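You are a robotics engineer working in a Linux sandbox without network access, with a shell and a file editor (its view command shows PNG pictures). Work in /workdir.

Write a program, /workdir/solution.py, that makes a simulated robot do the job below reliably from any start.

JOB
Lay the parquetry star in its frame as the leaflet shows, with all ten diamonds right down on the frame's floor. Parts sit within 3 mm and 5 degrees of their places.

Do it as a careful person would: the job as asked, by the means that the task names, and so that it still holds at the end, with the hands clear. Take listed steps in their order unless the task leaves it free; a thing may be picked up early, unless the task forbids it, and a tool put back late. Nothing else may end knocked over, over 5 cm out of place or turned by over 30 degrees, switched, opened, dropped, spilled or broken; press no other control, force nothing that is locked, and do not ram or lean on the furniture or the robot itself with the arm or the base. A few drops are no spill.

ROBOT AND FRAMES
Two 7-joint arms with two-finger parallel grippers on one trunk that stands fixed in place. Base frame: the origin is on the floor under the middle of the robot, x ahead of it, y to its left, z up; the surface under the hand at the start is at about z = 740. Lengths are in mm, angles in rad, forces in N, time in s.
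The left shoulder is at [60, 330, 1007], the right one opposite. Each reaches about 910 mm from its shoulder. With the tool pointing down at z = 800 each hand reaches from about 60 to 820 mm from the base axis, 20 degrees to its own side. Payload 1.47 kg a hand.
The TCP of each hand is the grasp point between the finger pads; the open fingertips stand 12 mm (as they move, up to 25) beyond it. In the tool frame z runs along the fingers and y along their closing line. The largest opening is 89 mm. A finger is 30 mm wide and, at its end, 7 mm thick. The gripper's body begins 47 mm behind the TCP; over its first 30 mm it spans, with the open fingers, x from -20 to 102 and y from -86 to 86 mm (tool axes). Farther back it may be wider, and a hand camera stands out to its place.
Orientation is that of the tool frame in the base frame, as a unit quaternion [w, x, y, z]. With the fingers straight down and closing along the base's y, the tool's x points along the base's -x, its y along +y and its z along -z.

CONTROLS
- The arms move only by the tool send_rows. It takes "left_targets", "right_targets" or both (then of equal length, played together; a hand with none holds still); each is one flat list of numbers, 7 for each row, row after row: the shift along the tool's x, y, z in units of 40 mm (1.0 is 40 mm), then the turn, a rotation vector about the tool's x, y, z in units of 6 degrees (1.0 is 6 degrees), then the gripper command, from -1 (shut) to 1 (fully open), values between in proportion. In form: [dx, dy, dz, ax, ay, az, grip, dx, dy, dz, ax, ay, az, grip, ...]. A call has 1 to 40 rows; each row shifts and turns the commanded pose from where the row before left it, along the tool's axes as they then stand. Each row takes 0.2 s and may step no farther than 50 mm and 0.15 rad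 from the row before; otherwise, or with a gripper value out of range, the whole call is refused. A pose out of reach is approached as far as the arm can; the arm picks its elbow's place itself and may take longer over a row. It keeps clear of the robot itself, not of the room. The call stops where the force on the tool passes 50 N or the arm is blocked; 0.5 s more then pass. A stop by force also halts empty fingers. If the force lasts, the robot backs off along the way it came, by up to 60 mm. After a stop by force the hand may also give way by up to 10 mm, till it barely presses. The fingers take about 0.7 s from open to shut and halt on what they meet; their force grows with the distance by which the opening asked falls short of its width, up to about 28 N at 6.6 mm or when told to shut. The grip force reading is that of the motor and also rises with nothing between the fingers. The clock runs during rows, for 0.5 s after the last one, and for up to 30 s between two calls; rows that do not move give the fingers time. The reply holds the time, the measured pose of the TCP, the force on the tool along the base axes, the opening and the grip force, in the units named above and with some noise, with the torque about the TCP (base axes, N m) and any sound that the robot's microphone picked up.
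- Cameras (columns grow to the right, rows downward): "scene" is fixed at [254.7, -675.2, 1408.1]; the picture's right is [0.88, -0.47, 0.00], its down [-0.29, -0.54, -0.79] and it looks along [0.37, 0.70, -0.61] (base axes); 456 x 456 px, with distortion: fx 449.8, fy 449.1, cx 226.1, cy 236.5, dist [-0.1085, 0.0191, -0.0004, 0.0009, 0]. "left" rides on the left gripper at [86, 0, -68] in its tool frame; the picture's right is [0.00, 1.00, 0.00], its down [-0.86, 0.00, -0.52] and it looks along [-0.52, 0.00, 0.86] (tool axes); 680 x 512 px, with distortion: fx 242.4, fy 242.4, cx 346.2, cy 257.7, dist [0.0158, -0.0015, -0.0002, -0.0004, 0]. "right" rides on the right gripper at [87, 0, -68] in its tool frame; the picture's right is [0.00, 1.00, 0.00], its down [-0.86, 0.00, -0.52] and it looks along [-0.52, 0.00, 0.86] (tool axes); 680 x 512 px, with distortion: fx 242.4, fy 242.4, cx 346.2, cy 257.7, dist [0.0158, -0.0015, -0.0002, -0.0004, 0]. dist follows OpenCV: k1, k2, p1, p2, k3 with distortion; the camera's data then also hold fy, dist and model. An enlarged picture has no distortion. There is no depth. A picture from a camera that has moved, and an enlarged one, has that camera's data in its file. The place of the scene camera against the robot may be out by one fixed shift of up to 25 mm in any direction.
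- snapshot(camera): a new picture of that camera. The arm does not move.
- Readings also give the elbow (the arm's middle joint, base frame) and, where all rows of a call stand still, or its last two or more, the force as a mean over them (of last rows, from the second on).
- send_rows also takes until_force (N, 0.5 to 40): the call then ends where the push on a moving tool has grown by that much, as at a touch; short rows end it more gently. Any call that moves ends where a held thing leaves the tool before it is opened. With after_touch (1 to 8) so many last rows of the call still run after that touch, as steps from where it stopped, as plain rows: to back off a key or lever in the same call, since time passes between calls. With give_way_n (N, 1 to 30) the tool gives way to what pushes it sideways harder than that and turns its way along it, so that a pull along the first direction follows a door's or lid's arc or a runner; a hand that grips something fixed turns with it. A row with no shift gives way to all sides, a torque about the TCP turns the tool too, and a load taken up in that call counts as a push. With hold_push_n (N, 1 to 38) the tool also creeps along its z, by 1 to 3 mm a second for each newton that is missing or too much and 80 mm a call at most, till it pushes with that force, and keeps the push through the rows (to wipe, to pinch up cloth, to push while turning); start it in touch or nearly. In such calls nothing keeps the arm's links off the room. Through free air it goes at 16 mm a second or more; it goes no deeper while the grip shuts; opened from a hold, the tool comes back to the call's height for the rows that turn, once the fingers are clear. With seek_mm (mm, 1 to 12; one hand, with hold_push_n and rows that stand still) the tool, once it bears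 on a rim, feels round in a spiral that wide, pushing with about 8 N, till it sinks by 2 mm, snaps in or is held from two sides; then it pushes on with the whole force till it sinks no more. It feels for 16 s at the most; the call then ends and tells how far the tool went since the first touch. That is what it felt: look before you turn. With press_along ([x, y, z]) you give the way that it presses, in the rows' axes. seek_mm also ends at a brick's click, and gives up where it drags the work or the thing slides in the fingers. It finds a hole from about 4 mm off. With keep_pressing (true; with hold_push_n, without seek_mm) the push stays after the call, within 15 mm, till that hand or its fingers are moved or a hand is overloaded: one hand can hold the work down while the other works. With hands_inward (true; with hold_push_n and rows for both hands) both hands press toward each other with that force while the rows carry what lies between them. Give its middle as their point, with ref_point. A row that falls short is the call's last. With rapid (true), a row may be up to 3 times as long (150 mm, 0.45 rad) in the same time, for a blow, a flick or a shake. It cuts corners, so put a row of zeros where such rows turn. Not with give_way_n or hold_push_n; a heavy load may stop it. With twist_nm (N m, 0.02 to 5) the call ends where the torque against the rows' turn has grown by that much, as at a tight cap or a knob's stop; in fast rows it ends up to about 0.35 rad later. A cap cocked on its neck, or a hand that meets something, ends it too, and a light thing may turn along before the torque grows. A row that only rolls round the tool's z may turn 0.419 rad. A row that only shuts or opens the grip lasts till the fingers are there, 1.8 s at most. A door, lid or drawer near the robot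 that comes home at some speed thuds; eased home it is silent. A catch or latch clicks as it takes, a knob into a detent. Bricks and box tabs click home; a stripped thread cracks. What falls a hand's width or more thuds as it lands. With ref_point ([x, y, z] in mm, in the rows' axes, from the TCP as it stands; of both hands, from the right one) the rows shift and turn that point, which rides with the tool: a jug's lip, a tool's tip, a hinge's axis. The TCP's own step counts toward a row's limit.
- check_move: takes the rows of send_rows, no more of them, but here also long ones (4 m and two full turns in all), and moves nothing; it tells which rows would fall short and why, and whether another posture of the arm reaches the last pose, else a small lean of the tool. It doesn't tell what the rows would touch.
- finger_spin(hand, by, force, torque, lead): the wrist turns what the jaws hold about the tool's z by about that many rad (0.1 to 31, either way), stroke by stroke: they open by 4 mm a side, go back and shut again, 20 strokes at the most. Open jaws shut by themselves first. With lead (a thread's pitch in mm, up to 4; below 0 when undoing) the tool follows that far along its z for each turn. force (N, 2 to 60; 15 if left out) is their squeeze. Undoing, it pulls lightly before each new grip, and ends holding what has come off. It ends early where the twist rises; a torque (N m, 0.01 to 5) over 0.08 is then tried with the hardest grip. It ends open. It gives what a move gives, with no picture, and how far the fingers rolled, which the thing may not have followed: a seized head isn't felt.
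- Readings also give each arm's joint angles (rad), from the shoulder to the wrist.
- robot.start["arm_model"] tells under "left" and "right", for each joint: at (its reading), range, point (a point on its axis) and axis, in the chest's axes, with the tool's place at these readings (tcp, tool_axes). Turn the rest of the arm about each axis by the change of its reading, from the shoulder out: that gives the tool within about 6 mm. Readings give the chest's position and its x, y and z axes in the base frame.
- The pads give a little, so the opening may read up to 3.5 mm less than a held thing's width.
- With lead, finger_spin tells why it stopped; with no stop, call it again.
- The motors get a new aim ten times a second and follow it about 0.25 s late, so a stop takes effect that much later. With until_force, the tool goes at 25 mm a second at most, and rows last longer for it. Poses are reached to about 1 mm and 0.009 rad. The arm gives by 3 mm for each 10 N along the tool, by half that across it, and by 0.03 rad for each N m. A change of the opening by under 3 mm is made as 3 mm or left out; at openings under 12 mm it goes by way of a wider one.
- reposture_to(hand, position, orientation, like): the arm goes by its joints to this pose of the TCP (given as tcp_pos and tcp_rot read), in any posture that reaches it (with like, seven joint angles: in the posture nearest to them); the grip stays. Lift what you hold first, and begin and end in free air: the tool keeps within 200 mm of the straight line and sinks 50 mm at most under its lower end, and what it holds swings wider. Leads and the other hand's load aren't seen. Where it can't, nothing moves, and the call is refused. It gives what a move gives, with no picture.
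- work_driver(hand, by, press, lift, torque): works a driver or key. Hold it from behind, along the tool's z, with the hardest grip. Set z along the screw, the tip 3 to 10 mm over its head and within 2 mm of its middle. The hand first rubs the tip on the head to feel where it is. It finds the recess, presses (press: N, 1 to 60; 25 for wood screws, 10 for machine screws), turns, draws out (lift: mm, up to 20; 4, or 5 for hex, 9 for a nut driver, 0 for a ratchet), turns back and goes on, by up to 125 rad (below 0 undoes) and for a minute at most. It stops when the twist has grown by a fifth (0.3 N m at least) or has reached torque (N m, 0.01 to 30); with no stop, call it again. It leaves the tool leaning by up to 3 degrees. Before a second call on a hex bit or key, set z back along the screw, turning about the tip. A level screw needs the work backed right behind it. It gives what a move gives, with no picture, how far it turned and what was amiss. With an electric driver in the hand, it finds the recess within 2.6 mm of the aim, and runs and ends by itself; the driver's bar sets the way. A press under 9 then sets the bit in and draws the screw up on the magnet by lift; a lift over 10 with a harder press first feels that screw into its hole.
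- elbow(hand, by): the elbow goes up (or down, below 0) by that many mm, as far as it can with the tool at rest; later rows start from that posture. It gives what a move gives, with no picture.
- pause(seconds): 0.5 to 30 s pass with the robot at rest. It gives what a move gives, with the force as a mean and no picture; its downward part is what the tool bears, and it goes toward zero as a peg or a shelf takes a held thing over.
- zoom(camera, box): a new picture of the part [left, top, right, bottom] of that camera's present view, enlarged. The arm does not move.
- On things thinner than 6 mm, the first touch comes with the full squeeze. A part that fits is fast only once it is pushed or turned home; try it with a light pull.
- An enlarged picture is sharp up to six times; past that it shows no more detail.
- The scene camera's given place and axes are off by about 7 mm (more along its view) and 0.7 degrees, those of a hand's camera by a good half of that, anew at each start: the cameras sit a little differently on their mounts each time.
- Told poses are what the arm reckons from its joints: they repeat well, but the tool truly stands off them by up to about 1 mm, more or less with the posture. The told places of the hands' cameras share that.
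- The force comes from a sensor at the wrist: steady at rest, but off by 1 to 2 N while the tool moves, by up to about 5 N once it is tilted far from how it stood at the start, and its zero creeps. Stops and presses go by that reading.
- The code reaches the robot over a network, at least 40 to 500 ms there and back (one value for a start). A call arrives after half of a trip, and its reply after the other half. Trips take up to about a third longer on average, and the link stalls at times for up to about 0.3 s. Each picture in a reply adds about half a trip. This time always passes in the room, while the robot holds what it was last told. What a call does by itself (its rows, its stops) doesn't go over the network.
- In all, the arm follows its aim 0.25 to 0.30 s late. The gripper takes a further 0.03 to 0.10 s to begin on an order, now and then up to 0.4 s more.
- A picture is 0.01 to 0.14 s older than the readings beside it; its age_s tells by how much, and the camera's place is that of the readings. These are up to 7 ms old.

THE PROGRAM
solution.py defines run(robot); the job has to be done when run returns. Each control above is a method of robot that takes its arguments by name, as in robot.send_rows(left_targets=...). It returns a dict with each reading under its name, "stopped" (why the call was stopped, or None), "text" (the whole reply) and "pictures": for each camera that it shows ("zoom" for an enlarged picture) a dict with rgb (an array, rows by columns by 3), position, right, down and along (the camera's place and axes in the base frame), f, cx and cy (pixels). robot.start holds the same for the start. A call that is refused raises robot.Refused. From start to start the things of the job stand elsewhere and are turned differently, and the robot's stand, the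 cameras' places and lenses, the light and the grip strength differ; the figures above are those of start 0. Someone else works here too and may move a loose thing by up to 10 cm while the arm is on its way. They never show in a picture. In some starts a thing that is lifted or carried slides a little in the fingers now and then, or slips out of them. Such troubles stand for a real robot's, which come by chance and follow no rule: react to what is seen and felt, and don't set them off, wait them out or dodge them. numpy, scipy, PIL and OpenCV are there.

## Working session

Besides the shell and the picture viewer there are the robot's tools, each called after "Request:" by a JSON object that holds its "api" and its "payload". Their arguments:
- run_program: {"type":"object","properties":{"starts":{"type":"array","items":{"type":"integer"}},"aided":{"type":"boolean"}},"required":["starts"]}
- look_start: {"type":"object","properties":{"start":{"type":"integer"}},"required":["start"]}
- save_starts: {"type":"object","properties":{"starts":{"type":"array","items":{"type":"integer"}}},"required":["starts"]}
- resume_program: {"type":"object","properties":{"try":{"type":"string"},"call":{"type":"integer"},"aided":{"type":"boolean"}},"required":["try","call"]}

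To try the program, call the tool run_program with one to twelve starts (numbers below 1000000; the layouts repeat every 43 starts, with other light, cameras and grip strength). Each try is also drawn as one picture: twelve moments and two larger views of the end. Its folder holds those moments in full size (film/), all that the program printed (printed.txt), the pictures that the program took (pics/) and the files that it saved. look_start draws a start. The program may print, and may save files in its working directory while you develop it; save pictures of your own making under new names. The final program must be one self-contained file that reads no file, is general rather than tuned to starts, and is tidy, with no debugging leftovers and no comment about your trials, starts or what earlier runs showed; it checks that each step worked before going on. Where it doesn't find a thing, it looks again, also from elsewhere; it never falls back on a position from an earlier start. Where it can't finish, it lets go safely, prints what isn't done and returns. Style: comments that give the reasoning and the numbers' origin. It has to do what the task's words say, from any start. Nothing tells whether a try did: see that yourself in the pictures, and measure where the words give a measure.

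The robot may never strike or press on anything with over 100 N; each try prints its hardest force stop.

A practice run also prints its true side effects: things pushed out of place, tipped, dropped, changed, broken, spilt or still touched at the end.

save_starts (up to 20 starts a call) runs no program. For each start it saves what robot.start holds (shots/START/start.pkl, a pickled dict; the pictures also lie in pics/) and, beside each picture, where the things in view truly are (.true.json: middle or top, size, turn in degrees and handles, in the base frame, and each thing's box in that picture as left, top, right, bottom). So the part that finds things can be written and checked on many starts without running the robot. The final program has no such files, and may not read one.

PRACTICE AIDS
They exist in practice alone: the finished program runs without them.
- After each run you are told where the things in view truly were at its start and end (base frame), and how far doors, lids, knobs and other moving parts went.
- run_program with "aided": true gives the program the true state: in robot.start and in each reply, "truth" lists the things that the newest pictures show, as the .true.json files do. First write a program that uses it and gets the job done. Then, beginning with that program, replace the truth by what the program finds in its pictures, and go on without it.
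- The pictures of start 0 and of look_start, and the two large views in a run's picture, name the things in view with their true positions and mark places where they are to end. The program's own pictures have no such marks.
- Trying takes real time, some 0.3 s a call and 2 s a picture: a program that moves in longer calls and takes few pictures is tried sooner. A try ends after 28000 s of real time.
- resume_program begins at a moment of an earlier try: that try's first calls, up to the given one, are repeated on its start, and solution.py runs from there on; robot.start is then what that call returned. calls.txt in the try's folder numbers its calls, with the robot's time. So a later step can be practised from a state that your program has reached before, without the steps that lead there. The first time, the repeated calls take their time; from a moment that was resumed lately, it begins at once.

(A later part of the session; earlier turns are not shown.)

```bash
cd /workdir && sed -n 1,560p solution.py
```

```text
"""Lays the parquetry star: five broad diamonds round the middle of the frame, five slim ones between their tips.

The joints of the star are only 0.6 mm wide, finer than the cameras' told places.  So each hand first calibrates
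its camera on the empty frame, and each diamond is measured against the frame in one picture while it hangs over
its place.  It then goes in under a force limit, is pressed home, and is checked by touch and by sight.
A diamond that cannot go from where it lies to its place in one grip is first set down, or slid, somewhere handier.
After any setback the hands look round again, and the next step is planned from what they see.
Lengths are in mm and angles in degrees.
"""
from collections import Counter, namedtuple
from itertools import product

import cv2
import numpy as np
from numpy.linalg import inv, norm
from scipy import ndimage
from scipy.optimize import least_squares
from scipy.spatial.transform import Rotation

# Heights.  The table's is given, the others are measured by touch and with the hand cameras.  Each hand ties its own
# readings to them by touching the frame's floor.
TABLE = 740.0
MAT = TABLE + 3             # the thin mat under the frame
FLOOR = MAT + 8             # the frame's bottom board
RIM = FLOOR + 10
THICK = 20.0                # of a diamond
TOPS = FLOOR + THICK        # of the laid star

# Plan sizes, measured with the hand cameras.
SIDE = 50.0                 # the pattern's edge; each diamond is cut 0.3 smaller all round
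INSET = 0.3
TOP_CHAMFER, FOOT_CHAMFER = 0.4, 0.8
FRAME_OUT, FRAME_IN, FRAME_CHAMFER = 97.5, 77.3, 0.8    # from the middle to the flats
MAT_HALF = 115.0

UP = np.array([0.0, 0.0, 1.0])


class Trouble(Exception):
    """A step did not end as planned; the job looks round and plans anew."""


# ---------------------------------------------------------------------------------------------------- geometry

def turn(degrees):
    """Rotation matrix of a rotation vector in degrees."""
    return cv2.Rodrigues(np.radians(np.asarray(degrees, float)))[0]


def turn_of(R):
    return np.degrees(Rotation.from_matrix(R).as_rotvec())


def pose(place, R=np.eye(3)):
    T = np.eye(4)
    T[:3, :3], T[:3, 3] = R, place
    return T


def flat(x, y, z, yaw):
    return pose([x, y, z], turn([0, 0, yaw]))


def apply(T, points):
    return np.asarray(points, float) @ T[:3, :3].T + T[:3, 3]


def nudge(T, step):
    """T shifted along, and turned about, its own axes."""
    return T @ pose(step[:3], turn(step[3:6]))


def heading(degrees):
    return np.array([np.cos(np.radians(degrees)), np.sin(np.radians(degrees))])


def bearing(v):
    return np.degrees(np.arctan2(v[1], v[0]))


def wrap(degrees, period=360.0):
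    return (degrees + period / 2) % period - period / 2


def tilt_of(T):
    return np.degrees(np.arccos(min(abs(T[2, 2]), 1.0)))


def tool_pose(q):
    """q = x, y, z, yaw, lean (about the closing line), roll.  With all angles 0 the fingers point down."""
    return pose(q[:3], turn([0, 0, q[3]]) @ turn([0, 180 + q[4], 0]) @ turn([q[5], 0, 0]))


def tool_angles(T, near_yaw):
    """The inverse of tool_pose, with the yaw nearest to the given one."""
    yaw, lean, roll = Rotation.from_matrix(turn([0, 180, 0]) @ T[:3, :3]).as_euler('ZYX', degrees=True)
    return np.r_[T[:3, 3], near_yaw + wrap(-yaw - near_yaw), lean, roll]


class Prism:
    """A convex outline (anticlockwise) drawn up from z0 to z1."""

    def __init__(self, outline, z0, z1):
        self.outline = np.array(outline, float)
        self.n = len(self.outline)
        along = np.roll(self.outline, -1, 0) - self.outline
        out = np.c_[along[:, 1], -along[:, 0]] / norm(along, axis=1)[:, None]
        self.normals = np.r_[np.c_[out, np.zeros(self.n)], [UP, -UP]]
        self.levels = np.r_[(out * self.outline).sum(1), z1, -z0]
        self.corners = np.r_[np.c_[self.outline, np.full(self.n, z1)], np.c_[self.outline, np.full(self.n, z0)]]

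    def outside_by(self, points):
        """How far points lie outside the nearest face's plane (below 0: inside)."""
        return (points @ self.normals.T - self.levels).max(-1)

    def hides(self, eye, points, grow):
        """Which sight lines from eye to points pass through the prism, grown all round."""
        room = self.levels + grow - self.normals @ eye
        rate = (points - eye) @ self.normals.T
        t = room / np.where(rate == 0, 1e-9, rate)
        return np.maximum(np.where(rate < 0, t, 0).max(1), 0) < np.minimum(np.where(rate >= 0, t, 1).min(1), 1)

    def edges(self, eye):
        """The edges of a diamond that are seen from eye, as (start, end, slack, side); upright ones have no side."""
        front, n, C, edges = self.normals @ eye > self.levels, self.n, self.corners, []
        for i, N in enumerate(self.normals[:n]):
            j = (i + 1) % n
            if front[i] or front[n]:
                edges.append((*chamfered(C[i], C[j], N, UP, TOP_CHAMFER, eye), i))
            if front[i] or front[n + 1]:
                edges.append((*chamfered(C[n + i], C[n + j], N, -UP, FOOT_CHAMFER, eye), i))
            if front[i] != front[j]:
                edges.append((C[j], C[n + j], 0 * N, -1))
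        return edges


def chamfered(a, b, first, second, size, eye):
    """How the edge a-b between two faces with these normals shows.  A chamfer in view may show either of its two
    lines, so it is given by its middle, with the way from there to them as slack."""
    if (first + second) @ (eye - a) > 0:
        back, slack = size * (first + second) / 2, size * (first - second) / 2
    else:
        back, slack = size * (second if (first - second) @ (eye - a) > 0 else first), np.zeros(3)
    return a - back, b - back, slack


def box(x0, x1, y0, y1, z0, z1):
    return Prism([[x0, y0], [x1, y0], [x1, y1], [x0, y1]], z0, z1)


CORE = 3.0      # a diamond is probed by points this far inside it, which forgives a pose that is a little off


class Diamond(Prism):
    """A kind of diamond, about its middle, with x along its long diagonal."""

    def __init__(self, name, half_angle):
        self.name, self.half_angle = name, half_angle
        h = np.radians(half_angle)
        self.long = SIDE * np.cos(h) - INSET / np.sin(h)
        self.short = self.long * np.tan(h)
        self.width = SIDE * np.sin(2 * h) - 2 * INSET       # between parallel sides
        super().__init__([[self.long, 0], [0, self.short], [-self.long, 0], [0, -self.short]], -THICK / 2, THICK / 2)
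        self.skin, self.core = (np.concatenate([self.section(inset, z * (THICK / 2 - inset), 6) for z in (1, 0, -1)])
                                for inset in (0, CORE))

    def section(self, inset, z, count=5):
        """Points spread over its section at the level z, inset from its sides."""
        size = 1 - 2 * inset / self.width
        u, v = np.meshgrid(*[np.linspace(-size / 2, size / 2, count)] * 2)
        return np.c_[(u + v).ravel() * self.long, (u - v).ravel() * self.short, np.full(count ** 2, z)]

    def top_edges(self, _eye):
        """Like edges, but those of its flat top alone: in the frame, no more of it can be relied on to show."""
        size = 1 - 2 * TOP_CHAMFER / self.width
        C = self.corners[:4] * [size, size, 1]
        return [(C[i], C[(i + 1) % 4], TOP_CHAMFER * self.normals[i], i) for i in range(4)]

    def upper_part(self, T):
        """The highest third of its core at the pose T."""
        points = apply(T, self.core)
        return points[np.argsort(-points[:, 2])[:len(points) // 3]]

    def slope(self, T):
        """How far it is from resting on one of its faces, lying or standing."""
        return np.degrees(np.arccos(min((self.normals @ T[2, :3]).max(), 1.0)))


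BROAD, SLIM = Diamond('broad', 36.0), Diamond('slim', 18.0)
Piece = namedtuple('Piece', 'kind T')

# The frame's own axes: origin in its middle at the rim's height, x through the corner farthest from the robot.
FRAME, HOLLOW = (Prism([heading(36 * i) * flats / np.cos(np.radians(18)) for i in range(10)], low - RIM, 0)
                 for flats, low in ((FRAME_OUT, MAT), (FRAME_IN, FLOOR)))
RIM_PARTS = [Prism([FRAME.outline[i - 1], FRAME.outline[i], HOLLOW.outline[i], HOLLOW.outline[i - 1]], MAT - RIM, 0)
             for i in range(10)]

# The leaflet's places, in its order.  The broad diamonds meet in the middle: the first points away from the robot,
# up the page in the view from above, and the others follow anticlockwise; so do the slim ones, from the first's left.
LEVEL = FLOOR + THICK / 2 - RIM
BROAD_RADIUS, SLIM_RADIUS = SIDE * np.cos(np.radians(36)), SIDE * (1 + np.sin(np.radians(18)))
PLACES = ([Piece(BROAD, flat(*(BROAD_RADIUS * heading(a)), LEVEL, a)) for a in range(0, 360, 72)]
          + [Piece(SLIM, flat(*(SLIM_RADIUS * heading(a)), LEVEL, a + 90)) for a in range(36, 360, 72)])


def occluders(frame, pieces):
    """The rim and the pieces as things that hide others; a little shrunk, so that a flush neighbour's edge shows."""
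    return [(part, frame, -0.3) for part in RIM_PARTS] + [(kind, T, -0.3) for kind, T in pieces]


def frame_edges(eye):
    """The edges of the frame's outer wall that are seen from eye, and the inner edge of its rim."""
    edges = []
    for i in range(10):
        j, N = (i + 1) % 10, FRAME.normals[i]
        a, b, wall_in_view = FRAME.corners[i], FRAME.corners[j], N @ eye > FRAME.levels[i]
        if wall_in_view:
            edges.append((FRAME.corners[10 + i], FRAME.corners[10 + j], 0 * N, i))
        if wall_in_view or (N + UP) @ (eye - a) < 0:
            edges.append((*chamfered(a, b, N, UP, FRAME_CHAMFER, eye), i))
        else:
            edges.append((a - FRAME_CHAMFER * UP, b - FRAME_CHAMFER * UP, 0 * N, i))
        edges.append((*chamfered(HOLLOW.corners[i], HOLLOW.corners[j], -N, UP, FRAME_CHAMFER, eye), 10 + i))
    return edges


def tip_length(gap):
    """How far the fingertips stand beyond the TCP (they swing on links; measured by touching a flat top)."""
    return np.interp(gap, [0, 29, 48, 62, 89], [24.4, 25.0, 23.3, 20.7, 12.4])


def gripper_parts(gap):
    """Boxes round the gripper in its own axes, sized by what it hides in its camera's picture: the body, then each
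    finger's end, shank, knuckle and links."""
    tip, half = tip_length(gap), gap / 2
    parts = [box(-25, 30, -60, 60, -200, -47)]
    for side in (1, -1):
        for x, y0, y1, z0, z1 in ((15, half + 1, half + 8, tip - 40, tip), (15, half + 1, half + 13, tip - 55, tip - 15),
                                  (17, half + 3, half + 32, tip - 62, tip - 36), (17, half + 5, 90, -70, tip - 55)):
            parts.append(box(-x, x, *sorted((side * y0, side * y1)), z0, z1))
    return parts


def gripper_points(gap):
    """Points on the gripper's outside, in its own axes: fingers and links as in gripper_parts, then the body and the
    camera as the task gives them.  The first 28 are the fingertips."""
    tip, half = tip_length(gap), gap / 2
    rings = [(-15, 15, half, tip), (-15, 15, half + 7, tip), (-15, 15, half + 13, tip - 15),
             (-17, 17, half + 32, tip - 36), (-20, 20, half + 42, -25), (-20, 20, half + 42, -77),
             (-20, 110, 50, -47), (-40, 110, 50, -77), (-40, 110, 15, -77), (-45, 110, 50, -180)]
    return np.array([(x, side * y, z) for x0, x1, y, z in rings for x in np.linspace(x0, x1, 7) for side in (1, -1)])


# ---------------------------------------------------------------------------------------------------- pictures

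FAINT = 0.08    # edges weaker than this are no stronger than a picture's grain


class View:
    """One picture with its camera.  blocks lists what stands in the way, as (prism, pose, margin)."""

    def __init__(self, picture, offset, mount, blocks):
        self.rgb = picture['rgb'].astype(np.float32)
        axes = Rotation.from_matrix(np.c_[picture['right'], picture['down'], picture['along']]).as_matrix()
        self.told = pose(np.array(picture['position']) - offset, axes)
        self.T = nudge(self.told, mount)
        self.f = np.array([picture['f'], picture.get('fy', picture['f'])])
        self.c = np.array([picture['cx'], picture['cy']])
        self.dist = picture.get('dist', np.zeros(5))
        self.blocks = blocks

    @property
    def eye(self):
        return self.T[:3, 3]

    def project(self, points, T=None):
        T = self.T if T is None else T
        p = (np.asarray(points, float) - T[:3, 3]) @ T[:3, :3]
        depth = np.maximum(p[..., 2], 1e-3)
        x, y = p[..., 0] / depth, p[..., 1] / depth
        k1, k2, p1, p2 = self.dist[:4]
        if k1:
            r = np.minimum(x * x + y * y, 4)
            x, y = (x * (1 + k1 * r + k2 * r * r) + 2 * p1 * x * y + p2 * (r + 2 * x * x),
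                    y * (1 + k1 * r + k2 * r * r) + 2 * p2 * x * y + p1 * (r + 2 * y * y))
        return np.stack([x, y], -1) * self.f + self.c

    def shows(self, points, others=()):
        """Which points are inside the picture with nothing known before them."""
        u = self.project(points)
        ok = ((u > 4) & (u < np.array(self.rgb.shape[1::-1]) - 5)).all(1)
        for prism, T, margin in list(self.blocks) + list(others):
            back = inv(T)
            ok &= ~prism.hides(apply(back, self.eye), apply(back, points), margin)
        return ok

    def sample(self, image, u):
        u = u.astype(np.float32)
        return cv2.remap(image, u[..., 0], u[..., 1], cv2.INTER_LINEAR, borderMode=cv2.BORDER_REPLICATE)

    def tones(self, frame=None):
        """Redness, yellowness and brightness of each pixel, as logarithms against the bare table, which takes out
        colour cast and exposure.  Off the mat, the table is most of what lies within 250 mm of the camera."""
        grid = Grid(self.eye, (250, 250), 4.0)
        colours, shown = grid.plan(self, self.rgb, TABLE)
        if frame is not None:
            shown &= np.abs(apply(inv(frame), grid.points(RIM))[..., :2]).max(2) > MAT_HALF
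        table = np.median(colours[shown] if shown.any() else self.rgb.reshape(-1, 3), 0)
        r, g, b = np.moveaxis(np.log((cv2.GaussianBlur(self.rgb, (0, 0), 1.0) + 2) / (table + 2)), 2, 0)
        # A washed-out pixel is brighter than it reads.
        return np.dstack([r - g, g - b, np.maximum(g, np.where(self.rgb[..., 1] > 247, 0.2, g))]).astype(np.float32)

    def slopes(self):
        """For each pixel: how strong an edge it lies on, and the direction of that edge's normal."""
        root = np.sqrt(self.rgb + 4)
        gx, gy = (ndimage.gaussian_filter(root, (1, 1, 0), order=order) for order in ((0, 1, 0), (1, 0, 0)))
        c, s = (cv2.GaussianBlur(m.mean(2), (0, 0), 1.0) for m in (gx * gx - gy * gy, 2 * gx * gy))
        return np.sqrt(np.hypot(c, s)), np.arctan2(s, c) / 2

    def find_edges(self, points, directions, reach, innermost):
        """Searches up to reach mm across each expected edge point, for the strongest edge or, on an anticlockwise
        outline, for the innermost clear one.  Gives the pixels found, the edges' normals in the picture, their
        strengths and the pixels to a mm."""
        u = self.project(points)
        along = self.project(points + 0.5 * directions) - u
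        along /= norm(along, axis=1)[:, None] + 1e-9
        across = np.c_[-along[:, 1], along[:, 0]]
        scale = self.f[0] / np.maximum((points - self.eye) @ self.T[:3, 2], 1)
        window = np.maximum(reach * scale, 1.6)[:, None]
        half = int(2 * window.max()) + 9
        steps = np.arange(-half, half + 1) * 0.5
        profile = np.mean([self.sample(self.rgb, (u + k * along)[:, None] + steps[:, None] * across[:, None])
                           for k in range(-3, 4)], 0) + 4
        # The lens blurs light, not grey values: only with the gamma of 2.2 undone is the steepest point the edge.
        slope = ndimage.gaussian_filter1d(profile ** 2.2, 1.6, axis=1, order=1) / 2.2
        grey = slope.mean(2, keepdims=True)
        steep = np.sqrt(grey[..., 0] ** 2 + 3 * ((slope - grey) ** 2).sum(2))
        # Its strength is taken on the root of the grey values, as in slopes, where dark and bright have like grain.
        strength = steep * ndimage.gaussian_filter1d(profile.mean(2), 8, axis=1) ** -1.7
        peak = (steep >= np.roll(steep, 1, 1)) & (steep > np.roll(steep, -1, 1)) & (np.abs(steps) <= window)
        score = strength * peak * np.exp(-(steps / window) ** 2)
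        if innermost:
            clear = peak & (strength > 3 * FAINT)
            score = np.where(clear.any(1, keepdims=True), clear, score)
        best, rows = np.clip(score.argmax(1), 1, len(steps) - 2), np.arange(len(u))
        a, b, c = (steep[rows, best + k] for k in (-1, 0, 1))
        shift = steps[best] + 0.25 * np.clip((a - c) / np.minimum(a - 2 * b + c, -1e-9), -1, 1)
        return u + shift[:, None] * across, across, np.where(score[rows, best] > 0, strength[rows, best], 0), scale


def edge_points(edges):
    """Points every 2 mm along edges, clear of their ends: places, directions, slacks, and (side, edge number)."""
    rows = []
    for number, (a, b, slack, side) in enumerate(edges):
        length = norm(b - a)
        t = np.linspace(1.5, length - 1.5, max(2, int(length / 2) - 1))[:, None]
        rows.append(np.c_[a + t * (b - a) / length, np.tile(np.r_[(b - a) / length, slack, side, number], (len(t), 1))])
    return np.split(np.concatenate(rows), [3, 6, 9], axis=1)


Fit = namedtuple('Fit', 'x share sides weight')


def fit_edges(views, model, edges_of, spread, reaches, others=(), guess=0.0, innermost=False):
    """Fits the numbers x for which model(x), a (camera pose, body pose) for each view, lays a body's edges on
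    those in the pictures.  spread is how far each number is expected from 0; the search begins at guess and narrows
    through reaches.  Gives x, the share of the outline that was found in place, how many sides were in view, and a
    weight that goes to 1 when every edge is strong and in place.  In the share, a side counts by the better of its
    edges, as its face may be as bright as the top or as dark as its shadow."""
    prior = np.diag(np.asarray(spread, float) ** -2.0)
    x = np.zeros(len(prior)) + guess
    for reach in reaches:
        seen = []
        for number, (view, (camera, T)) in enumerate(zip(views, model(x))):
            view.T = camera
            rows = edge_points(edges_of(apply(inv(T), view.eye)))
            shown = view.shows(apply(T, rows[0]), others)
            if shown.sum() < 10:
                return Fit(x, 0.0, 0, 0.0)
            points, directions, slacks, labels = (r[shown] for r in rows)
            u, across, strength, scale = view.find_edges(apply(T, points), directions @ T[:3, :3].T,
                                                         reach + norm(slacks, axis=1), innermost)
            slack = view.project(apply(T, points + slacks)) - view.project(apply(T, points))
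            seen.append((points, u, across / scale[:, None], strength, np.abs((slack * across).sum(1)) / scale, scale,
                         np.c_[np.full(len(u), number), labels]))

        def misses(x):
            return np.concatenate([((view.project(apply(T, s[0]), camera) - s[1]) * s[2]).sum(1)
                                   for view, (camera, T), s in zip(views, model(x), seen)])

        strength, slack, scale, labels = (np.concatenate([s[k] for s in seen]) for k in (3, 4, 5, 6))
        miss, start = misses(x), x
        J = np.stack([(misses(x + 1e-3 * d) - miss) / 1e-3 for d in np.eye(len(x))], 1)
        # Neighbouring points share their errors, so about 20 of them count as one measurement.
        trust = np.clip(strength / 0.3, 0, 1) * (strength > FAINT) / (20 * (0.05 ** 2 + slack ** 2 + (0.1 * reach) ** 2))
        for width in (0.7, 0.7, 0.4, 0.4, 0.4, 0.4):
            w = trust / (1 + ((miss + J @ (x - start)) / (width * reach + 2 * slack)) ** 2) ** 2
            x = np.linalg.solve(J.T @ (J * w[:, None]) + prior, J.T @ (w * (J @ start - miss)))
    # Washed-out highlights spread by up to a pixel.
    in_place = (strength > FAINT) & (np.abs(misses(x)) < 0.25 + slack + 1.0 / scale)
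    sides = {}
    for label in np.unique(labels, axis=0):
        on_edge = in_place[(labels == label).all(1)]
        if label[1] >= 0 and len(on_edge) >= 6:
            sides[tuple(label[:2])] = max(sides.get(tuple(label[:2]), 0), on_edge.mean())
    return Fit(x, np.mean(list(sides.values()) or 0), len(sides), np.mean(in_place * np.minimum(strength / 0.4, 1)))


def fit_pose(views, T, edges_of, spread, reaches, others=(), innermost=False):
    """fit_edges for the pose of one body near T, with the spreads in the base's axes; gives the pose in place of x."""
    def moved(x):
        return pose(T[:3, 3] + x[:3], turn(x[3:]) @ T[:3, :3])

    cameras = [view.T for view in views]
    fit = fit_edges(views, lambda x: [(camera, moved(x)) for camera in cameras], edges_of, spread, reaches, others,
                    innermost=innermost)
    return fit._replace(x=moved(fit.x))


class Grid:
    """Square cells over a part of the table; rows go with x and columns with y."""

    def __init__(self, middle, half, cell):
        self.origin, self.cell = np.asarray(middle[:2], float) - half, cell
        self.shape = tuple((2 * np.asarray(half) / cell).astype(int) + 1)
        self.xy = np.moveaxis(np.indices(self.shape), 0, 2) * cell + self.origin

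    def points(self, z):
        return np.dstack([self.xy, np.full(self.shape, z)])

    def index(self, points):
        cells = np.rint((np.asarray(points)[..., :2] - self.origin) / self.cell).astype(int)
        return np.clip(cells[..., 0], 0, self.shape[0] - 1), np.clip(cells[..., 1], 0, self.shape[1] - 1)

    def plan(self, view, image, z):
        """The image as a plan of the level z, and which of its cells the view shows."""
        points = self.points(z)
        return view.sample(image, view.project(points)), view.shows(points.reshape(-1, 3)).reshape(self.shape)



# ------------------------------------------------------------------------------------------- finding the things

def spot_frame(view):
    """The frame's pose in a wide view, or None: a disc of yellow wood of its size with none just around it."""
    grid = Grid(view.eye + [150, 0, 0], (350, 500), 3.0)
    tones, shown = grid.plan(view, view.tones(), RIM)
    # The bounds lie between the table's tones, which are 0, and the wood's.
    wood = ((tones[..., 0] > 0.03) & (tones[..., 1] > 0.12) & shown).astype(np.float32)
    radius = norm(np.indices((81, 81)) - 40, axis=0) * grid.cell

    def share(area):
        area = area.astype(np.float32)
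        return cv2.filter2D(wood, -1, area) / np.maximum(cv2.filter2D(shown.astype(np.float32), -1, area), area.sum() / 2)

    score = share((radius > FRAME_IN) & (radius < FRAME_OUT)) - share((radius > FRAME_OUT + 8) & (radius < FRAME_OUT + 20))
    x, y = grid.xy[np.unravel_index(score.argmax(), grid.shape)]
    # It looks the same every 36 degrees, so three turns to begin from cover all.
    fits = [fit_pose([view], flat(x, y, RIM, yaw), frame_edges, [10, 10, 8, 0.4, 0.4, 10], (8, 4, 2, 1))
            for yaw in (-12, 0, 12)]
    best = max(fits, key=lambda fit: fit.share)
    if score.max() < 0.4 or best.share < 0.5:
        return None
    return flat(*best.x[:2, 3], RIM, wrap(bearing(best.x[:, 0]), 36))


def fit_mount(views, frame):
    """Fits nine numbers to close views of the empty frame: the camera's shift and turn on its mount, and the frame's
    shift and turn against its first sighting."""
    def model(x):
        return [(nudge(view.told, x[:6]), nudge(frame, [x[6], x[7], 0, 0, 0, x[8]])) for view in views]

    # These errors together may pass the rim's width, and its two edges be mistaken for each other.  So the frame is
    # first looked for in each view alone, from several starting points.
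    sightings = []
    for view in views:
        fits = []
        for shift in sorted(product(range(-36, 37, 12), repeat=2), key=norm):
            fits.append(fit_pose([view], nudge(frame, [*shift, 0, 0, 0, 0]), frame_edges, [15, 15, 10, 0.7, 0.7, 2],
                                 (10, 5, 2.5, 1)))
            if fits[-1].share > 0.9:
                break
        sightings.append(view.project(apply(max(fits, key=lambda fit: fit.share).x, FRAME.corners)))
    # The task's errors of a hand camera, and what they make of a sighting from 400 mm.
    spread = np.array([4, 4, 7, 0.4, 0.4, 0.4, 15, 15, 2])

    def misses(x):
        pixels = [view.project(apply(T, FRAME.corners), camera) for view, (camera, T) in zip(views, model(x))]
        return np.r_[np.subtract(pixels, sightings).ravel() / 5, x / spread]

    guess = least_squares(misses, np.zeros(9)).x
    fit = fit_edges(views, model, frame_edges, spread, (4, 2, 1, 0.5, 0.4), guess=guess)
    return fit.share, fit.x[:6], model(fit.x)[0][1]


def has_colour(kind, tones):
    """Loose bounds on a kind's colour, wide enough for its top in a hand's shadow: the broad diamonds are
    red-brown and less yellow than the frame, the slim ones are pale and a little yellow."""
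    red, yellow, bright = np.moveaxis(tones, -1, 0)
    if kind is BROAD:
        return (red > 0.08) & (yellow < red + 0.04) & (bright < 0.15)
    return (red < 0.11) & (yellow < 0.3) & (bright + 3 * np.maximum(yellow, 0) > 0.13)


def disc(radius):
    return (norm(np.indices((2 * int(radius) + 1,) * 2) - int(radius), axis=0) <= radius + 0.3).astype(np.uint8)


class Relief:
    """A map of the heights of all that is known to be on the table."""

    def __init__(self, frame, pieces):
        self.grid = Grid(frame[:2, 3], (450, 650), 2.0)
        self.height = np.full(self.grid.shape, TABLE, np.float32)
        cells = self.around(frame, 1.5 * MAT_HALF)
        local = apply(inv(frame), self.grid.points(RIM - 1)[cells])
        self.height[cells] = np.select([HOLLOW.outside_by(local) < 0, FRAME.outside_by(local) < 0,
                                        np.abs(local[..., :2]).max(2) < MAT_HALF], [FLOOR, RIM, MAT], TABLE)
        for kind, T in pieces:
            cells = self.around(T, kind.long + THICK)
            # Along each cell's plumb line, the faces that look up bound the piece from above, the others from below.
            normals = kind.normals @ T[:3, :3].T
            rise = np.where(np.abs(normals[:, 2]) < 1e-6, 1e-6, normals[:, 2])
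            z = (kind.levels - (self.grid.xy[cells] - T[:2, 3]) @ normals[:, :2].T) / rise + T[2, 3]
            top, bottom = z[..., rise > 0].min(2), z[..., rise < 0].max(2)
            self.height[cells] = np.maximum(self.height[cells], np.where(top > bottom, top, 0))

    def around(self, T, radius):
        (i0, j0), (i1, j1) = self.grid.index(T[:2, 3] - radius), self.grid.index(T[:2, 3] + radius)
        return np.s_[i0:i1 + 1, j0:j1 + 1]

    def under(self, points):
        return self.height[self.grid.index(points)]

    def rest(self, kind, spots, R):
        """For a diamond turned by R and let down over each of the spots (x, y): the height of its middle, and whether
        it would stay so, being borne on all sides of its middle.  Only uneven ground leaves that in some doubt."""
        core = kind.core @ R.T
        ground = self.under(spots[:, None] + core[:, :2])
        heights = ground - core[:, 2] + CORE
        borne = heights > (heights.max(1) - np.clip(np.ptp(ground, axis=1), 0.5, CORE))[:, None]
        beyond = core[:, :2] @ heading(np.arange(0, 360, 45)) > -CORE
        return heights.max(1), (borne.astype(np.float32) @ beyond.astype(np.float32)).all(1)

    def bears(self, kind, T, doubt):
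        """Whether a diamond at T neither floats nor is sunk in another thing by more than doubt."""
        skin, core = (points[:, 2] - self.under(points) for points in (apply(T, kind.skin), apply(T, kind.core)))
        return np.abs(skin).min() < doubt and core.min() > CORE - doubt


def bare_table(view, tones, grid):
    """The cells seen to be bare: the largest patch of the table's own hue that no sharp edge crosses.
    Shadows are darker but soft, so they count as table."""
    plan, shown = grid.plan(view, tones, TABLE)
    edges, _ = grid.plan(view, view.slopes()[0], TABLE)
    plain = shown & (np.abs(plan[..., 0]) < 0.08) & (np.abs(plan[..., 1]) < 0.1) & (edges < 0.1)
    labels, count = ndimage.label(cv2.morphologyEx(plain.astype(np.uint8), cv2.MORPH_OPEN, disc(2)))
    if not count:
        return plain & False
    return labels == 1 + np.bincount(labels.ravel())[1:].argmax()
```

```bash
cd /workdir && sed -n 560,1000p solution.py
```

```text
    return labels == 1 + np.bincount(labels.ravel())[1:].argmax()


# A diamond's twelve edges: their two corners and their two faces, numbered as in Prism.
EDGE_ENDS = np.array([(i + a, (i + b) % 4 + c) for a, b, c in ((0, 1, 0), (4, 1, 4), (0, 0, 4)) for i in range(4)])
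EDGE_FACES = np.array([(i, other) for i in range(4) for other in (4, 5, (i - 1) % 4)]).reshape(4, 3, 2)
EDGE_FACES = EDGE_FACES.transpose(1, 0, 2).reshape(12, 2)

# The turns that are tried: about the upright, and for a fallen diamond also about its short and long diagonals.
LYING = [turn([0, 0, yaw]) for yaw in np.arange(0, 180, 7.5)]
FALLEN = [R @ turn([0, pitch, 0]) @ turn([roll, 0, 0])
          for R, pitch, roll in product(LYING, range(-36, 37, 9), np.arange(-90, 90, 11.25))]


class Clues:
    """What one view tells about a diamond in a given pose: whether its edges and its colour are there."""

    def __init__(self, view, frame):
        self.view, self.tones = view, view.tones(frame)
        strength, direction = view.slopes()
        strength = np.clip((strength - 0.04) / 0.12, 0, 1)
        # One map for each 15 degrees of direction, widened by the 2 to 3 mm that a guessed pose may be off.
        scale = view.f[0] / (view.eye[2] - TABLE)
        self.maps = np.array([cv2.GaussianBlur(cv2.dilate(
            (strength * np.maximum(np.cos(2 * (direction - np.radians(15 * k))), 0) ** 4).astype(np.float32),
            disc(1.2 * scale)), (0, 0), 1.2 * scale) for k in range(12)])

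    def pixels(self, u):
        size = self.maps.shape[1:]
        return np.clip(u[..., 1].astype(int), 0, size[0] - 1), np.clip(u[..., 0].astype(int), 0, size[1] - 1)

    def support(self, kind, places, R):
        """For a diamond turned by R at each of the places: the share of its edges' length that lies on edges."""
        corners = self.view.project(places[:, None] + kind.corners @ R.T)
        front = (self.view.eye - places) @ R @ kind.normals.T > kind.levels
        a, b = corners[:, EDGE_ENDS[:, 0]], corners[:, EDGE_ENDS[:, 1]]
        weight = norm(b - a, axis=2) * front[:, EDGE_FACES].any(2)
        k = np.rint(np.degrees(np.arctan2((b - a)[..., 0], (a - b)[..., 1])) / 15).astype(int) % 12
        found = sum(self.maps[(k, *self.pixels(a + t * (b - a) + 0.5))] for t in (0.15, 0.5, 0.85)) / 3
        sides = np.ma.array(found, mask=weight == 0)[:, :8].reshape(-1, 2, 4).max(1)
        return (sides.mean(1).data + sides.min(1).data + (found * weight).sum(1) / weight.sum(1)) / 3

    def promising(self, kind, points):
        """Which points show amid the kind's colour."""
        colour = cv2.blur(has_colour(kind, self.tones).astype(np.float32), (5, 5)) > 0.7
        return self.view.shows(points) & colour[self.pixels(self.view.project(points))]

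    def coloured(self, kind, T, others):
        """The share of its upper part that has the kind's colour."""
        points = kind.upper_part(T)
        points = points[self.view.shows(points, others)]
        return has_colour(kind, self.tones[self.pixels(self.view.project(points))]).mean() if len(points) > 5 else 0.0


def upside_down(view, kind, T):
    """Whether the diamond at T, seen edge-on and much enlarged, has its flat faces the other way round.  Its foot is
    chamfered more widely than its top, which shows best at the two ends of the tip next to the camera."""
    strength, direction = view.slopes()
    x, y, _ = np.sign(apply(inv(T), view.eye))
    tip = np.array([x * kind.long, 0, 0])
    along = (np.array([0, y * kind.short, 0]) - tip) / SIDE
    shifts = np.indices((81, 81)).reshape(2, -1).T[:, None] - 40      # 40 px are about 2.5 mm

    def match(z, size):
        end, face = tip + z * (THICK / 2 - size) * UP, tip * (1 - 2 * size / kind.width) + z * THICK / 2 * UP
        score = 0
        for line in ((end, end - 4 * z * UP), (end, face), (end, end + 6 * along), (face, face + 4 * along)):
            a, b = view.project(apply(T, line))
            across = np.maximum(np.cos(2 * (direction - np.arctan2(a[0] - b[0], b[1] - a[1]))), 0) ** 2
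            score += view.sample((np.tanh(strength / 0.2) * across).astype(np.float32), np.linspace(a, b, 20) + shifts).mean(1)
        return score.max()

    return match(1, FOOT_CHAMFER) + match(-1, TOP_CHAMFER) > match(1, TOP_CHAMFER) + match(-1, FOOT_CHAMFER)


class Search:
    """Finds diamonds in one or two views: guesses the poses in which one could rest where its colour shows, keeps
    those whose edges lie near edges of the pictures, and fits these exactly."""

    def __init__(self, views, frame):
        self.views, self.frame = views, frame
        self.clues = [Clues(view, frame) for view in views]

    def support(self, kind, places, R):
        return np.mean([clues.support(kind, places, R) for clues in self.clues], 0)

    def coloured(self, kind, T, others):
        return max(clues.coloured(kind, T, others) for clues in self.clues)

    def confirm(self, kind, T, known, lean=0.3, reaches=(4, 2, 1, 0.5)):
        """Fits a diamond near T, whose tilt may be out by lean.  Gives the merit of the fit, which is 1 at best and 0
        where there is no such diamond, and the piece."""
        others = occluders(self.frame, known)
        fit = fit_pose(self.views, T, kind.edges, [5, 5, 1 + lean, lean, lean, 6], reaches, others)
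        support = self.support(kind, fit.x[None, :3, 3], fit.x[:3, :3])[0]
        colour = self.coloured(kind, fit.x, others)
        # Two views give its height to about 1 mm, a single far one to about 5 mm.
        borne = Relief(self.frame, known).bears(kind, fit.x, 2.5 if len(self.views) > 1 else 8.0)
        # Among other diamonds there are more edges to be mistaken, so one that does not lie low has to show better.
        merit, low = (fit.share + support) / 2, fit.x[2, 3] < TOPS - 5 and tilt_of(fit.x) < 2
        real = merit > (0.75 if low else 0.85) and fit.share > 0.8 and fit.sides >= 2 + low and colour > 0.6 and borne
        return merit * real, Piece(kind, fit.x)

    def is_twin(self, T, piece):
        """Whether a diamond at T would show just where the piece does.  From afar, their edges could not be told apart."""
        ways = [T[:3, 3] - view.eye for view in self.views]
        return all(norm(np.cross(way, (piece.T - T)[:3, 3])) < 8 * norm(way) for way in ways)

    def find(self, kind, known, seeds, turns):
        """The diamonds of a kind with their middles over the seeds (x, y), besides the known ones; best first."""
        relief = Relief(self.frame, known)
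        seeds = seeds[np.any([clues.promising(kind, np.c_[seeds, relief.under(seeds) + THICK]) for clues in self.clues], 0)]
        guesses = []
        for R in turns if len(seeds) else []:
            heights, steady = relief.rest(kind, seeds, R)
            places = np.c_[seeds, heights][steady]
            score = self.support(kind, places, R) if len(places) else np.zeros(0)
            guesses += [(score[i], pose(places[i], R)) for i in np.argsort(-score)[:40] if score[i] > 0.45]
        # A few guesses are fitted at each spot, until one is beyond doubt; the best fit there stands.
        found, tried, patience = [], [], 2 if turns is LYING else 6
        for _, T in sorted(guesses, key=lambda guess: -guess[0]):
            rival = max((merit for merit, p in found if norm(T[:3, 3] - p.T[:3, 3]) < 20), default=0)
            if rival > 0.93 or sum(norm(T[:3, 3] - place) < 12 for place in tried) >= patience:
                continue
            elsewhere = [(merit, p) for merit, p in found if norm(T[:3, 3] - p.T[:3, 3]) >= 20]
            others = known + [p for _, p in elsewhere]
            merit, piece = self.confirm(kind, T, others, 0.3 + 0.4 * kind.slope(T))
            if merit > rival and not any(p.kind is kind and self.is_twin(piece.T, p) for p in others):
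                found = elsewhere + [(merit, piece)]
            tried.append(T[:3, 3])
            if len(tried) > 2 * len(found) + 6 * patience:
                break
        return [piece for _, piece in sorted(found, key=lambda f: -f[0])]

# ------------------------------------------------------------------------------------------------------- hands

WIDE = 88.8     # the fully open gap


class Hand:
    """One arm with its camera.  Poses are q as in tool_pose, in axes that both hands share."""

    def __init__(self, robot, name):
        self.robot, self.name = robot, name
        self.side = 1 if name == 'left' else -1
        self.shoulder = np.array([60.0, 330.0 * self.side, 1007.0])
        self.offset = np.zeros(3)       # told places less shared ones
        self.mount = np.zeros(6)        # the camera's true pose against its told one
        self.calibrated = False
        self.opening = WIDE
        self.held = None                # a Piece with its pose in the tool's axes
        self.aim = np.zeros(6)
        self.read(robot.start)
        self.aim = self.q
        # Out of the other hand's way and above all that stands on the table.
        self.rest = np.array([340.0, 350.0 * self.side, 1010.0, 30.0 * self.side, 0, 0])

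    def read(self, reply):
        w, x, y, z = reply[self.name + '_tcp_rot']
        self.T = pose(np.array(reply[self.name + '_tcp_pos']) - self.offset, Rotation.from_quat([x, y, z, w]).as_matrix())
        self.q = tool_angles(self.T, self.aim[3])
        self.gap = reply[self.name + '_finger_gap']
        self.force = np.array(reply[self.name + '_force'])

    def shift_axes(self, step):
        self.offset = self.offset + step
        self.aim, self.q = (np.r_[q[:3] - step, q[3:]] for q in (self.aim, self.q))
        self.T = tool_pose(self.q)

    def steps(self, path, step, turn_step=8.0):
        """The poses of single rows along path, after the present aim.  The angles run evenly, so the wrist turns
        the way meant."""
        poses = [self.aim]
        for end in path:
            way = end - poses[-1]
            count = int(np.ceil(max(norm(way[:3]) / step, norm(way[3:]) / turn_step, 1)))
            poses.extend(np.linspace(poses[-1], end, count + 1)[1:])
        return poses

    def rows(self, poses):
        changes = [inv(tool_pose(a)) @ tool_pose(b) for a, b in zip(poses, poses[1:])]
        grip = 2 * self.opening / WIDE - 1
        return {self.name + '_targets': [float(v) for T in changes for v in (*T[:3, 3] / 40, *turn_of(T[:3, :3]) / 6, grip)]}

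    def send(self, path, step, **options):
        """Plays the path; gives why it was stopped, or None."""
        poses, gap = self.steps(path, step), self.gap
        for first in range(0, len(poses) - 1, 40):
            part = poses[first:first + 41]
            reply = self.robot.send_rows(**self.rows(part), **options)
            self.aim = part[-1]
            self.read(reply)
            if reply['stopped']:
                self.aim = self.q
            if self.held and self.gap < gap - 6:
                self.held = None
                raise Trouble('the diamond slipped out of the fingers')
            if reply['stopped']:
                return reply['stopped']
        return None

    def move(self, *path, step=45.0):
        """A move through free air, with a still row at its end for the arm to catch up."""
        path = [np.asarray(q, float) for q in path]
        end = path[-1]
        stopped = self.send(path + [end], step)
        if not stopped and norm(self.q[:3] - end[:3]) > 2:
            stopped = self.send([end] * 3, step)
        if not stopped and norm(self.q[:3] - end[:3]) > 2.5:
            # Where a row fell short, the later ones went on from there; the rest of the way is made up.
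            self.aim = self.q
            stopped = self.send([end] * 3, min(step, 15.0))
        if stopped or norm(self.q[:3] - end[:3]) > 5 or norm(self.q[3:] - end[3:]) > 3:
            self.aim = self.q
            raise Trouble('the %s arm did not get where it was sent (%s)' % (self.name, stopped or 'out of reach'))

    def reaches(self, *path):
        """Asks the robot itself whether it can follow the path."""
        return 'fall short' not in self.robot.check_move(**self.rows(self.steps(path, 300.0, 60.0)))['text']

    def settle(self, q):
        """Moves to q as exactly as the arm can.  Its aim is rounded to about 1 mm and half a degree, while its
        readings are good to 0.1 mm, so what is left is tried off in a few small steps."""
        self.move(q, step=3.0)
        for _ in range(4):
            left = q - self.q
            if norm(left[:2]) < 0.4 and abs(left[3]) < 0.3:
                break
            self.move(q + np.clip(self.aim - q + 0.8 * left * [1, 1, 0, 1, 0, 0], -1.3, 1.3))

    def stretch(self, q):
        """What the arm has left of its reach at q.  From the arm model: the wrist lies 247 mm behind the TCP and
        76 mm off the tool's axis, and upper arm and forearm span 648 mm."""
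        z = tool_pose(q)[:3, 2]
        way = q[:3] - 247 * z - self.shoulder
        return 648 - np.hypot(way @ z, norm(way - (way @ z) * z) - 76)

    def wrist(self, q):
        """How far the tool is turned from the direction of the arm, towards the other hand."""
        return self.side * (q[3] - bearing(q[:2] - self.shoulder[:2]))

    def angles_for(self, T):
        """q for the tool pose T, or None where the arm is too short or the wrist would pass its stop, which is
        near a turn of 0."""
        q = tool_angles(T, bearing(T[:2, 3] - self.shoulder[:2]) + 130 * self.side)
        return q if self.stretch(q) > 5 and 12 < self.wrist(q) < 240 else None

    def at_height(self, z):
        return np.r_[self.aim[:2], z, self.aim[3:]]

    def up_to(self, q, z):
        """q raised to the height z, or as near to it as the arm reaches."""
        while z > q[2] and self.stretch(np.r_[q[:2], z, q[3:]]) < 8:
            z -= 5
        return np.r_[q[:2], max(z, q[2]), q[3:]]

    def grip(self, opening):
        self.opening = opening
        self.send([self.aim], 1.0)

    def feel(self, z, force=3.0, step=1.5):
        """Sinks towards the height z; tells whether a touch ended that.  3 N is just over the sensor's error.  The
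        arm gives by up to 0.8 mm to a newton, so z has to lie well below what is felt for."""
        return self.send([self.at_height(z)], step, until_force=force) is not None

    def drag(self, shifts, step):
        """From a touch, presses on by 1.5 mm, which is about 3 N, and goes through the level shifts (x, y).  The
        fingertips grip wood better than wood or the table do, so a diamond under them comes along."""
        self.send([self.aim + np.r_[shift, -1.5, 0, 0, 0] for shift in [(0, 0), (0, 0), *shifts, shifts[-1]]], step)

    def go_home(self):
        """Goes to rest in the posture with the elbow up and the last joint near one end of its range, from which
        rows can turn the tool towards the other hand by most of a full turn."""
        x, y, z, w = Rotation.from_matrix(tool_pose(self.rest)[:3, :3]).as_quat()
        like = [0.0, -0.3, 0.0, 2.1, 0.0, 1.3, -2.5]
        reply = self.robot.reposture_to(hand=self.name, position=[float(v) for v in self.rest[:3] + self.offset],
                                        orientation=[float(v) for v in (w, x, y, z)], like=like)
        self.aim = self.rest
        self.read(reply)
        self.aim = self.q

    def look(self, points=None, part=None):
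        """A picture: the whole view, the given part of it, or the part that holds the given points."""
        blocks = [(prism, self.T, 1.0) for prism in gripper_parts(self.gap)]
        if points is not None:
            # The camera's place and lens as the task gives them; the margin covers how they vary.
            p = apply(inv(self.T @ pose([86.5, 0, -68], np.c_[[0, 1, 0], [-0.855, 0, -0.519], [-0.519, 0, 0.855]])), points)
            u = p[:, :2] / np.maximum(p[:, 2:], 1) * 242.4 + [346, 258]
            part = np.r_[np.clip(u.min(0) - 15, 0, [600, 452]), np.clip(u.max(0) + 15, [80, 60], [680, 512])]
        if part is None:
            picture = self.robot.snapshot(camera=self.name)['pictures'][self.name]
        else:
            picture = self.robot.zoom(camera=self.name, box=[int(v) for v in part])['pictures']['zoom']
        return View(picture, self.offset, self.mount, blocks)


# --------------------------------------------------------------------------------------------------------- job

HIGH = TABLE + 215      # the hands start above this level, clear of all that stands on the table
HOVER = 32.0            # height over its place at which a diamond is measured: 12 mm over its neighbours

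# How far the fingertips reach down a diamond's sides.  The laid ones stand 10 mm over the rim: with 9 mm the fingers
# stay above the rim, and with 6.5 mm a diamond is 3 mm inside the rim before they come down to its neighbours' tops.
LAY_DEPTHS = (9.0, 6.5)
FETCH_DEPTHS = (14.0, 9.0, 6.0)

# grasp is the tool's pose on the piece; the fingers close to width, and reach by depth past the face whose normal is out.
Grip = namedtuple('Grip', 'cost hand piece q opening grasp width depth out')


def grasp_pose(kind, face, pad, lean, depth):
    """The tool's pose on a diamond when it comes from one face and a pad lies flat on another."""
    out, across = kind.normals[face], kind.normals[pad]
    R = np.c_[np.cross(out, across), across, -out] @ turn([0, lean, 0])
    return pose((kind.levels[face] - depth) * out - tip_length(2 * kind.levels[pad]) * R[:, 2], R)


def release_pose(kind, grasp):
    """How a held diamond is put on the table, over the origin.  One that stood on edge is held by its flat faces; it
    is let go at a slant of 45 degrees and falls flat, as a slim one rights itself only from less than 34."""
    R = turn(45 * np.cross(kind.normals[np.argmin(kind.normals @ grasp[:3, 2])], UP))
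    return pose([0, 0, TABLE - (kind.corners @ R[2]).min()], R)


def raised(q, by):
    return np.r_[q[:2], q[2] + by, q[3:]]


def way_between(A, B):
    """The shift and turn, as a change of q, that take a diamond from A to B; it looks the same after half a turn."""
    return np.r_[(B - A)[:2, 3], 0, wrap(bearing(B[:, 0]) - bearing(A[:, 0]), 180), 0, 0]


class Job:
    def __init__(self, robot):
        self.hands = [Hand(robot, 'left'), Hand(robot, 'right')]
        self.hand = self.hands[0]       # the one at work; the other rests
        # A ValueError comes from a picture to which nothing can be fitted; the next picture may do.
        self.troubles = (Trouble, robot.Refused, ValueError)
        self.frame = None
        self.laid = {}                  # for the number of each filled place, its diamond as last seen
        self.loose = []                 # the other diamonds, where last seen
        self.last_seen = None           # where a missing diamond is looked for first
        self.grid = self.bare = self.free = self.room = None    # maps of the table
        # What went on since the star last grew, so that what failed is not simply repeated.
        self.setbacks, self.tried, self.coaxed = 0, [], Counter()

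    def place(self, number):
        return Piece(PLACES[number].kind, self.frame @ PLACES[number].T)

    def known(self, without=None):
        return [piece for piece in list(self.laid.values()) + self.loose if piece is not without]

    def relief(self, without=None):
        return Relief(self.frame, self.known(without))

    def forget(self, piece):
        self.loose = [p for p in self.loose if p is not piece]
        self.laid = {number: p for number, p in self.laid.items() if p is not piece}
        self.last_seen = piece.T[:2, 3]

    def missing(self, *kinds):
        return sum(max(5 - sum(piece.kind is kind for piece in self.known()), 0) for kind in kinds)

    def is_near(self, piece, number, distance, angle):
        way = way_between(piece.T, self.place(number).T)
        return piece.kind is PLACES[number].kind and norm(way[:2]) < distance and abs(way[3]) < angle

    # ---- getting about

    def use(self, hand):
        if hand is not self.hand:
            self.park()
            self.hand = hand

    def park(self):
        self.hand.move(self.hand.up_to(self.hand.aim, self.hand.rest[2]), self.hand.rest)

    def can_follow(self, hand, *path):
        self.use(hand)
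        return hand.reaches(*path)

    def elbow_room(self, q, gap):
        """How far the gripper at q is from the furniture, that is from all that was not seen to be free table."""
        points = apply(tool_pose(q), gripper_points(gap))
        return self.room[self.grid.index(points[points[:, 2] < HIGH])].min(initial=100.0)

    def fits(self, q, gap, relief):
        """Whether the gripper at q keeps 2 mm from the known things, and clear of the furniture."""
        points = apply(tool_pose(q), gripper_points(gap))
        around = points[:, None] + [[2, 2, 0], [2, -2, 0], [-2, 2, 0], [-2, -2, 0]]
        return (relief.under(around) < around[..., 2] - 1).all() and self.elbow_room(q, gap) > 2

    def travel(self, q, step=45.0):
        """Takes the working hand to q by the simplest way that clears the furniture; else it goes over the top."""
        hand, start = self.hand, self.hand.aim
        level, via = max(start[2], q[2]), self.frame[:2, 3] - [60, 0]
        rise, fall = hand.up_to(start, level), hand.up_to(q, level)
        ways = [[q], [rise, fall, q], [np.r_[via, level, start[3:]], np.r_[via, level, q[3:]], fall, q]]
        gap = hand.gap if hand.held else hand.opening
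        room = max(min(8.0, self.elbow_room(start, gap), self.elbow_room(q, gap)) - 2, 1)
        stretch = min(4.0, hand.stretch(start), hand.stretch(q)) - 1
        for way in ways:
            poses = np.concatenate([np.linspace(a, b, 20)[1:] for a, b in zip([start] + way, way)])
            if all(self.elbow_room(p, gap) >= room and hand.stretch(p) > stretch and hand.wrist(p) > 5 for p in poses):
                return hand.move(*way, step=step)
        hand.move(*(hand.up_to(p, max(level, hand.rest[2])) for p in (start, q)), q, step=step)

    # ---- getting to know the scene

    def find_frame(self):
        for x, y in ((450, 100), (550, 300), (330, 60)):
            for hand in self.hands:
                self.use(hand)
                hand.opening = WIDE
                hand.move(hand.at_height(1060), [x, y * hand.side, 1060, 10 * hand.side, 0, 0])
                # The upper part of the view holds no dark fingers, which would make the camera wash out the rest.
                for part in ([120, 0, 560, 330], None):
                    frame = spot_frame(hand.look(part=part))
                    if frame is not None:
                        return frame
        raise Trouble('the frame was not found')

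    def calibrate(self, hand):
        """Finds the hand's true height by a touch on the frame's floor, and its camera's true mounting from three
        views of the frame.  The first hand's idea of the frame's place becomes that of both."""
        self.use(hand)
        middle = self.frame[:2, 3]
        back = heading(bearing(hand.shoulder[:2] - middle))
        # 25 mm from the middle, the fingertips miss the rim even if the first sighting is 35 mm off.
        tip, hand.opening = tip_length(0), 0.0
        q = np.r_[middle + 25 * back, RIM + 30 + tip, 30 * hand.side, 0, 0]
        hand.move(hand.up_to(q, hand.aim[2]), q)
        hand.feel(FLOOR + 6 + tip, 5.0, 5.0)
        if not hand.feel(FLOOR - 10 + tip):
            raise Trouble('no floor was felt in the frame')
        hand.shift_axes([0, 0, hand.q[2] - tip - FLOOR])
        hand.move(hand.at_height(RIM + 70))
        hand.opening = WIDE
        views = []
        for yaw, z, behind in ((140, 900, 0), (80, 845, 10), (20, 930, 70)):
```

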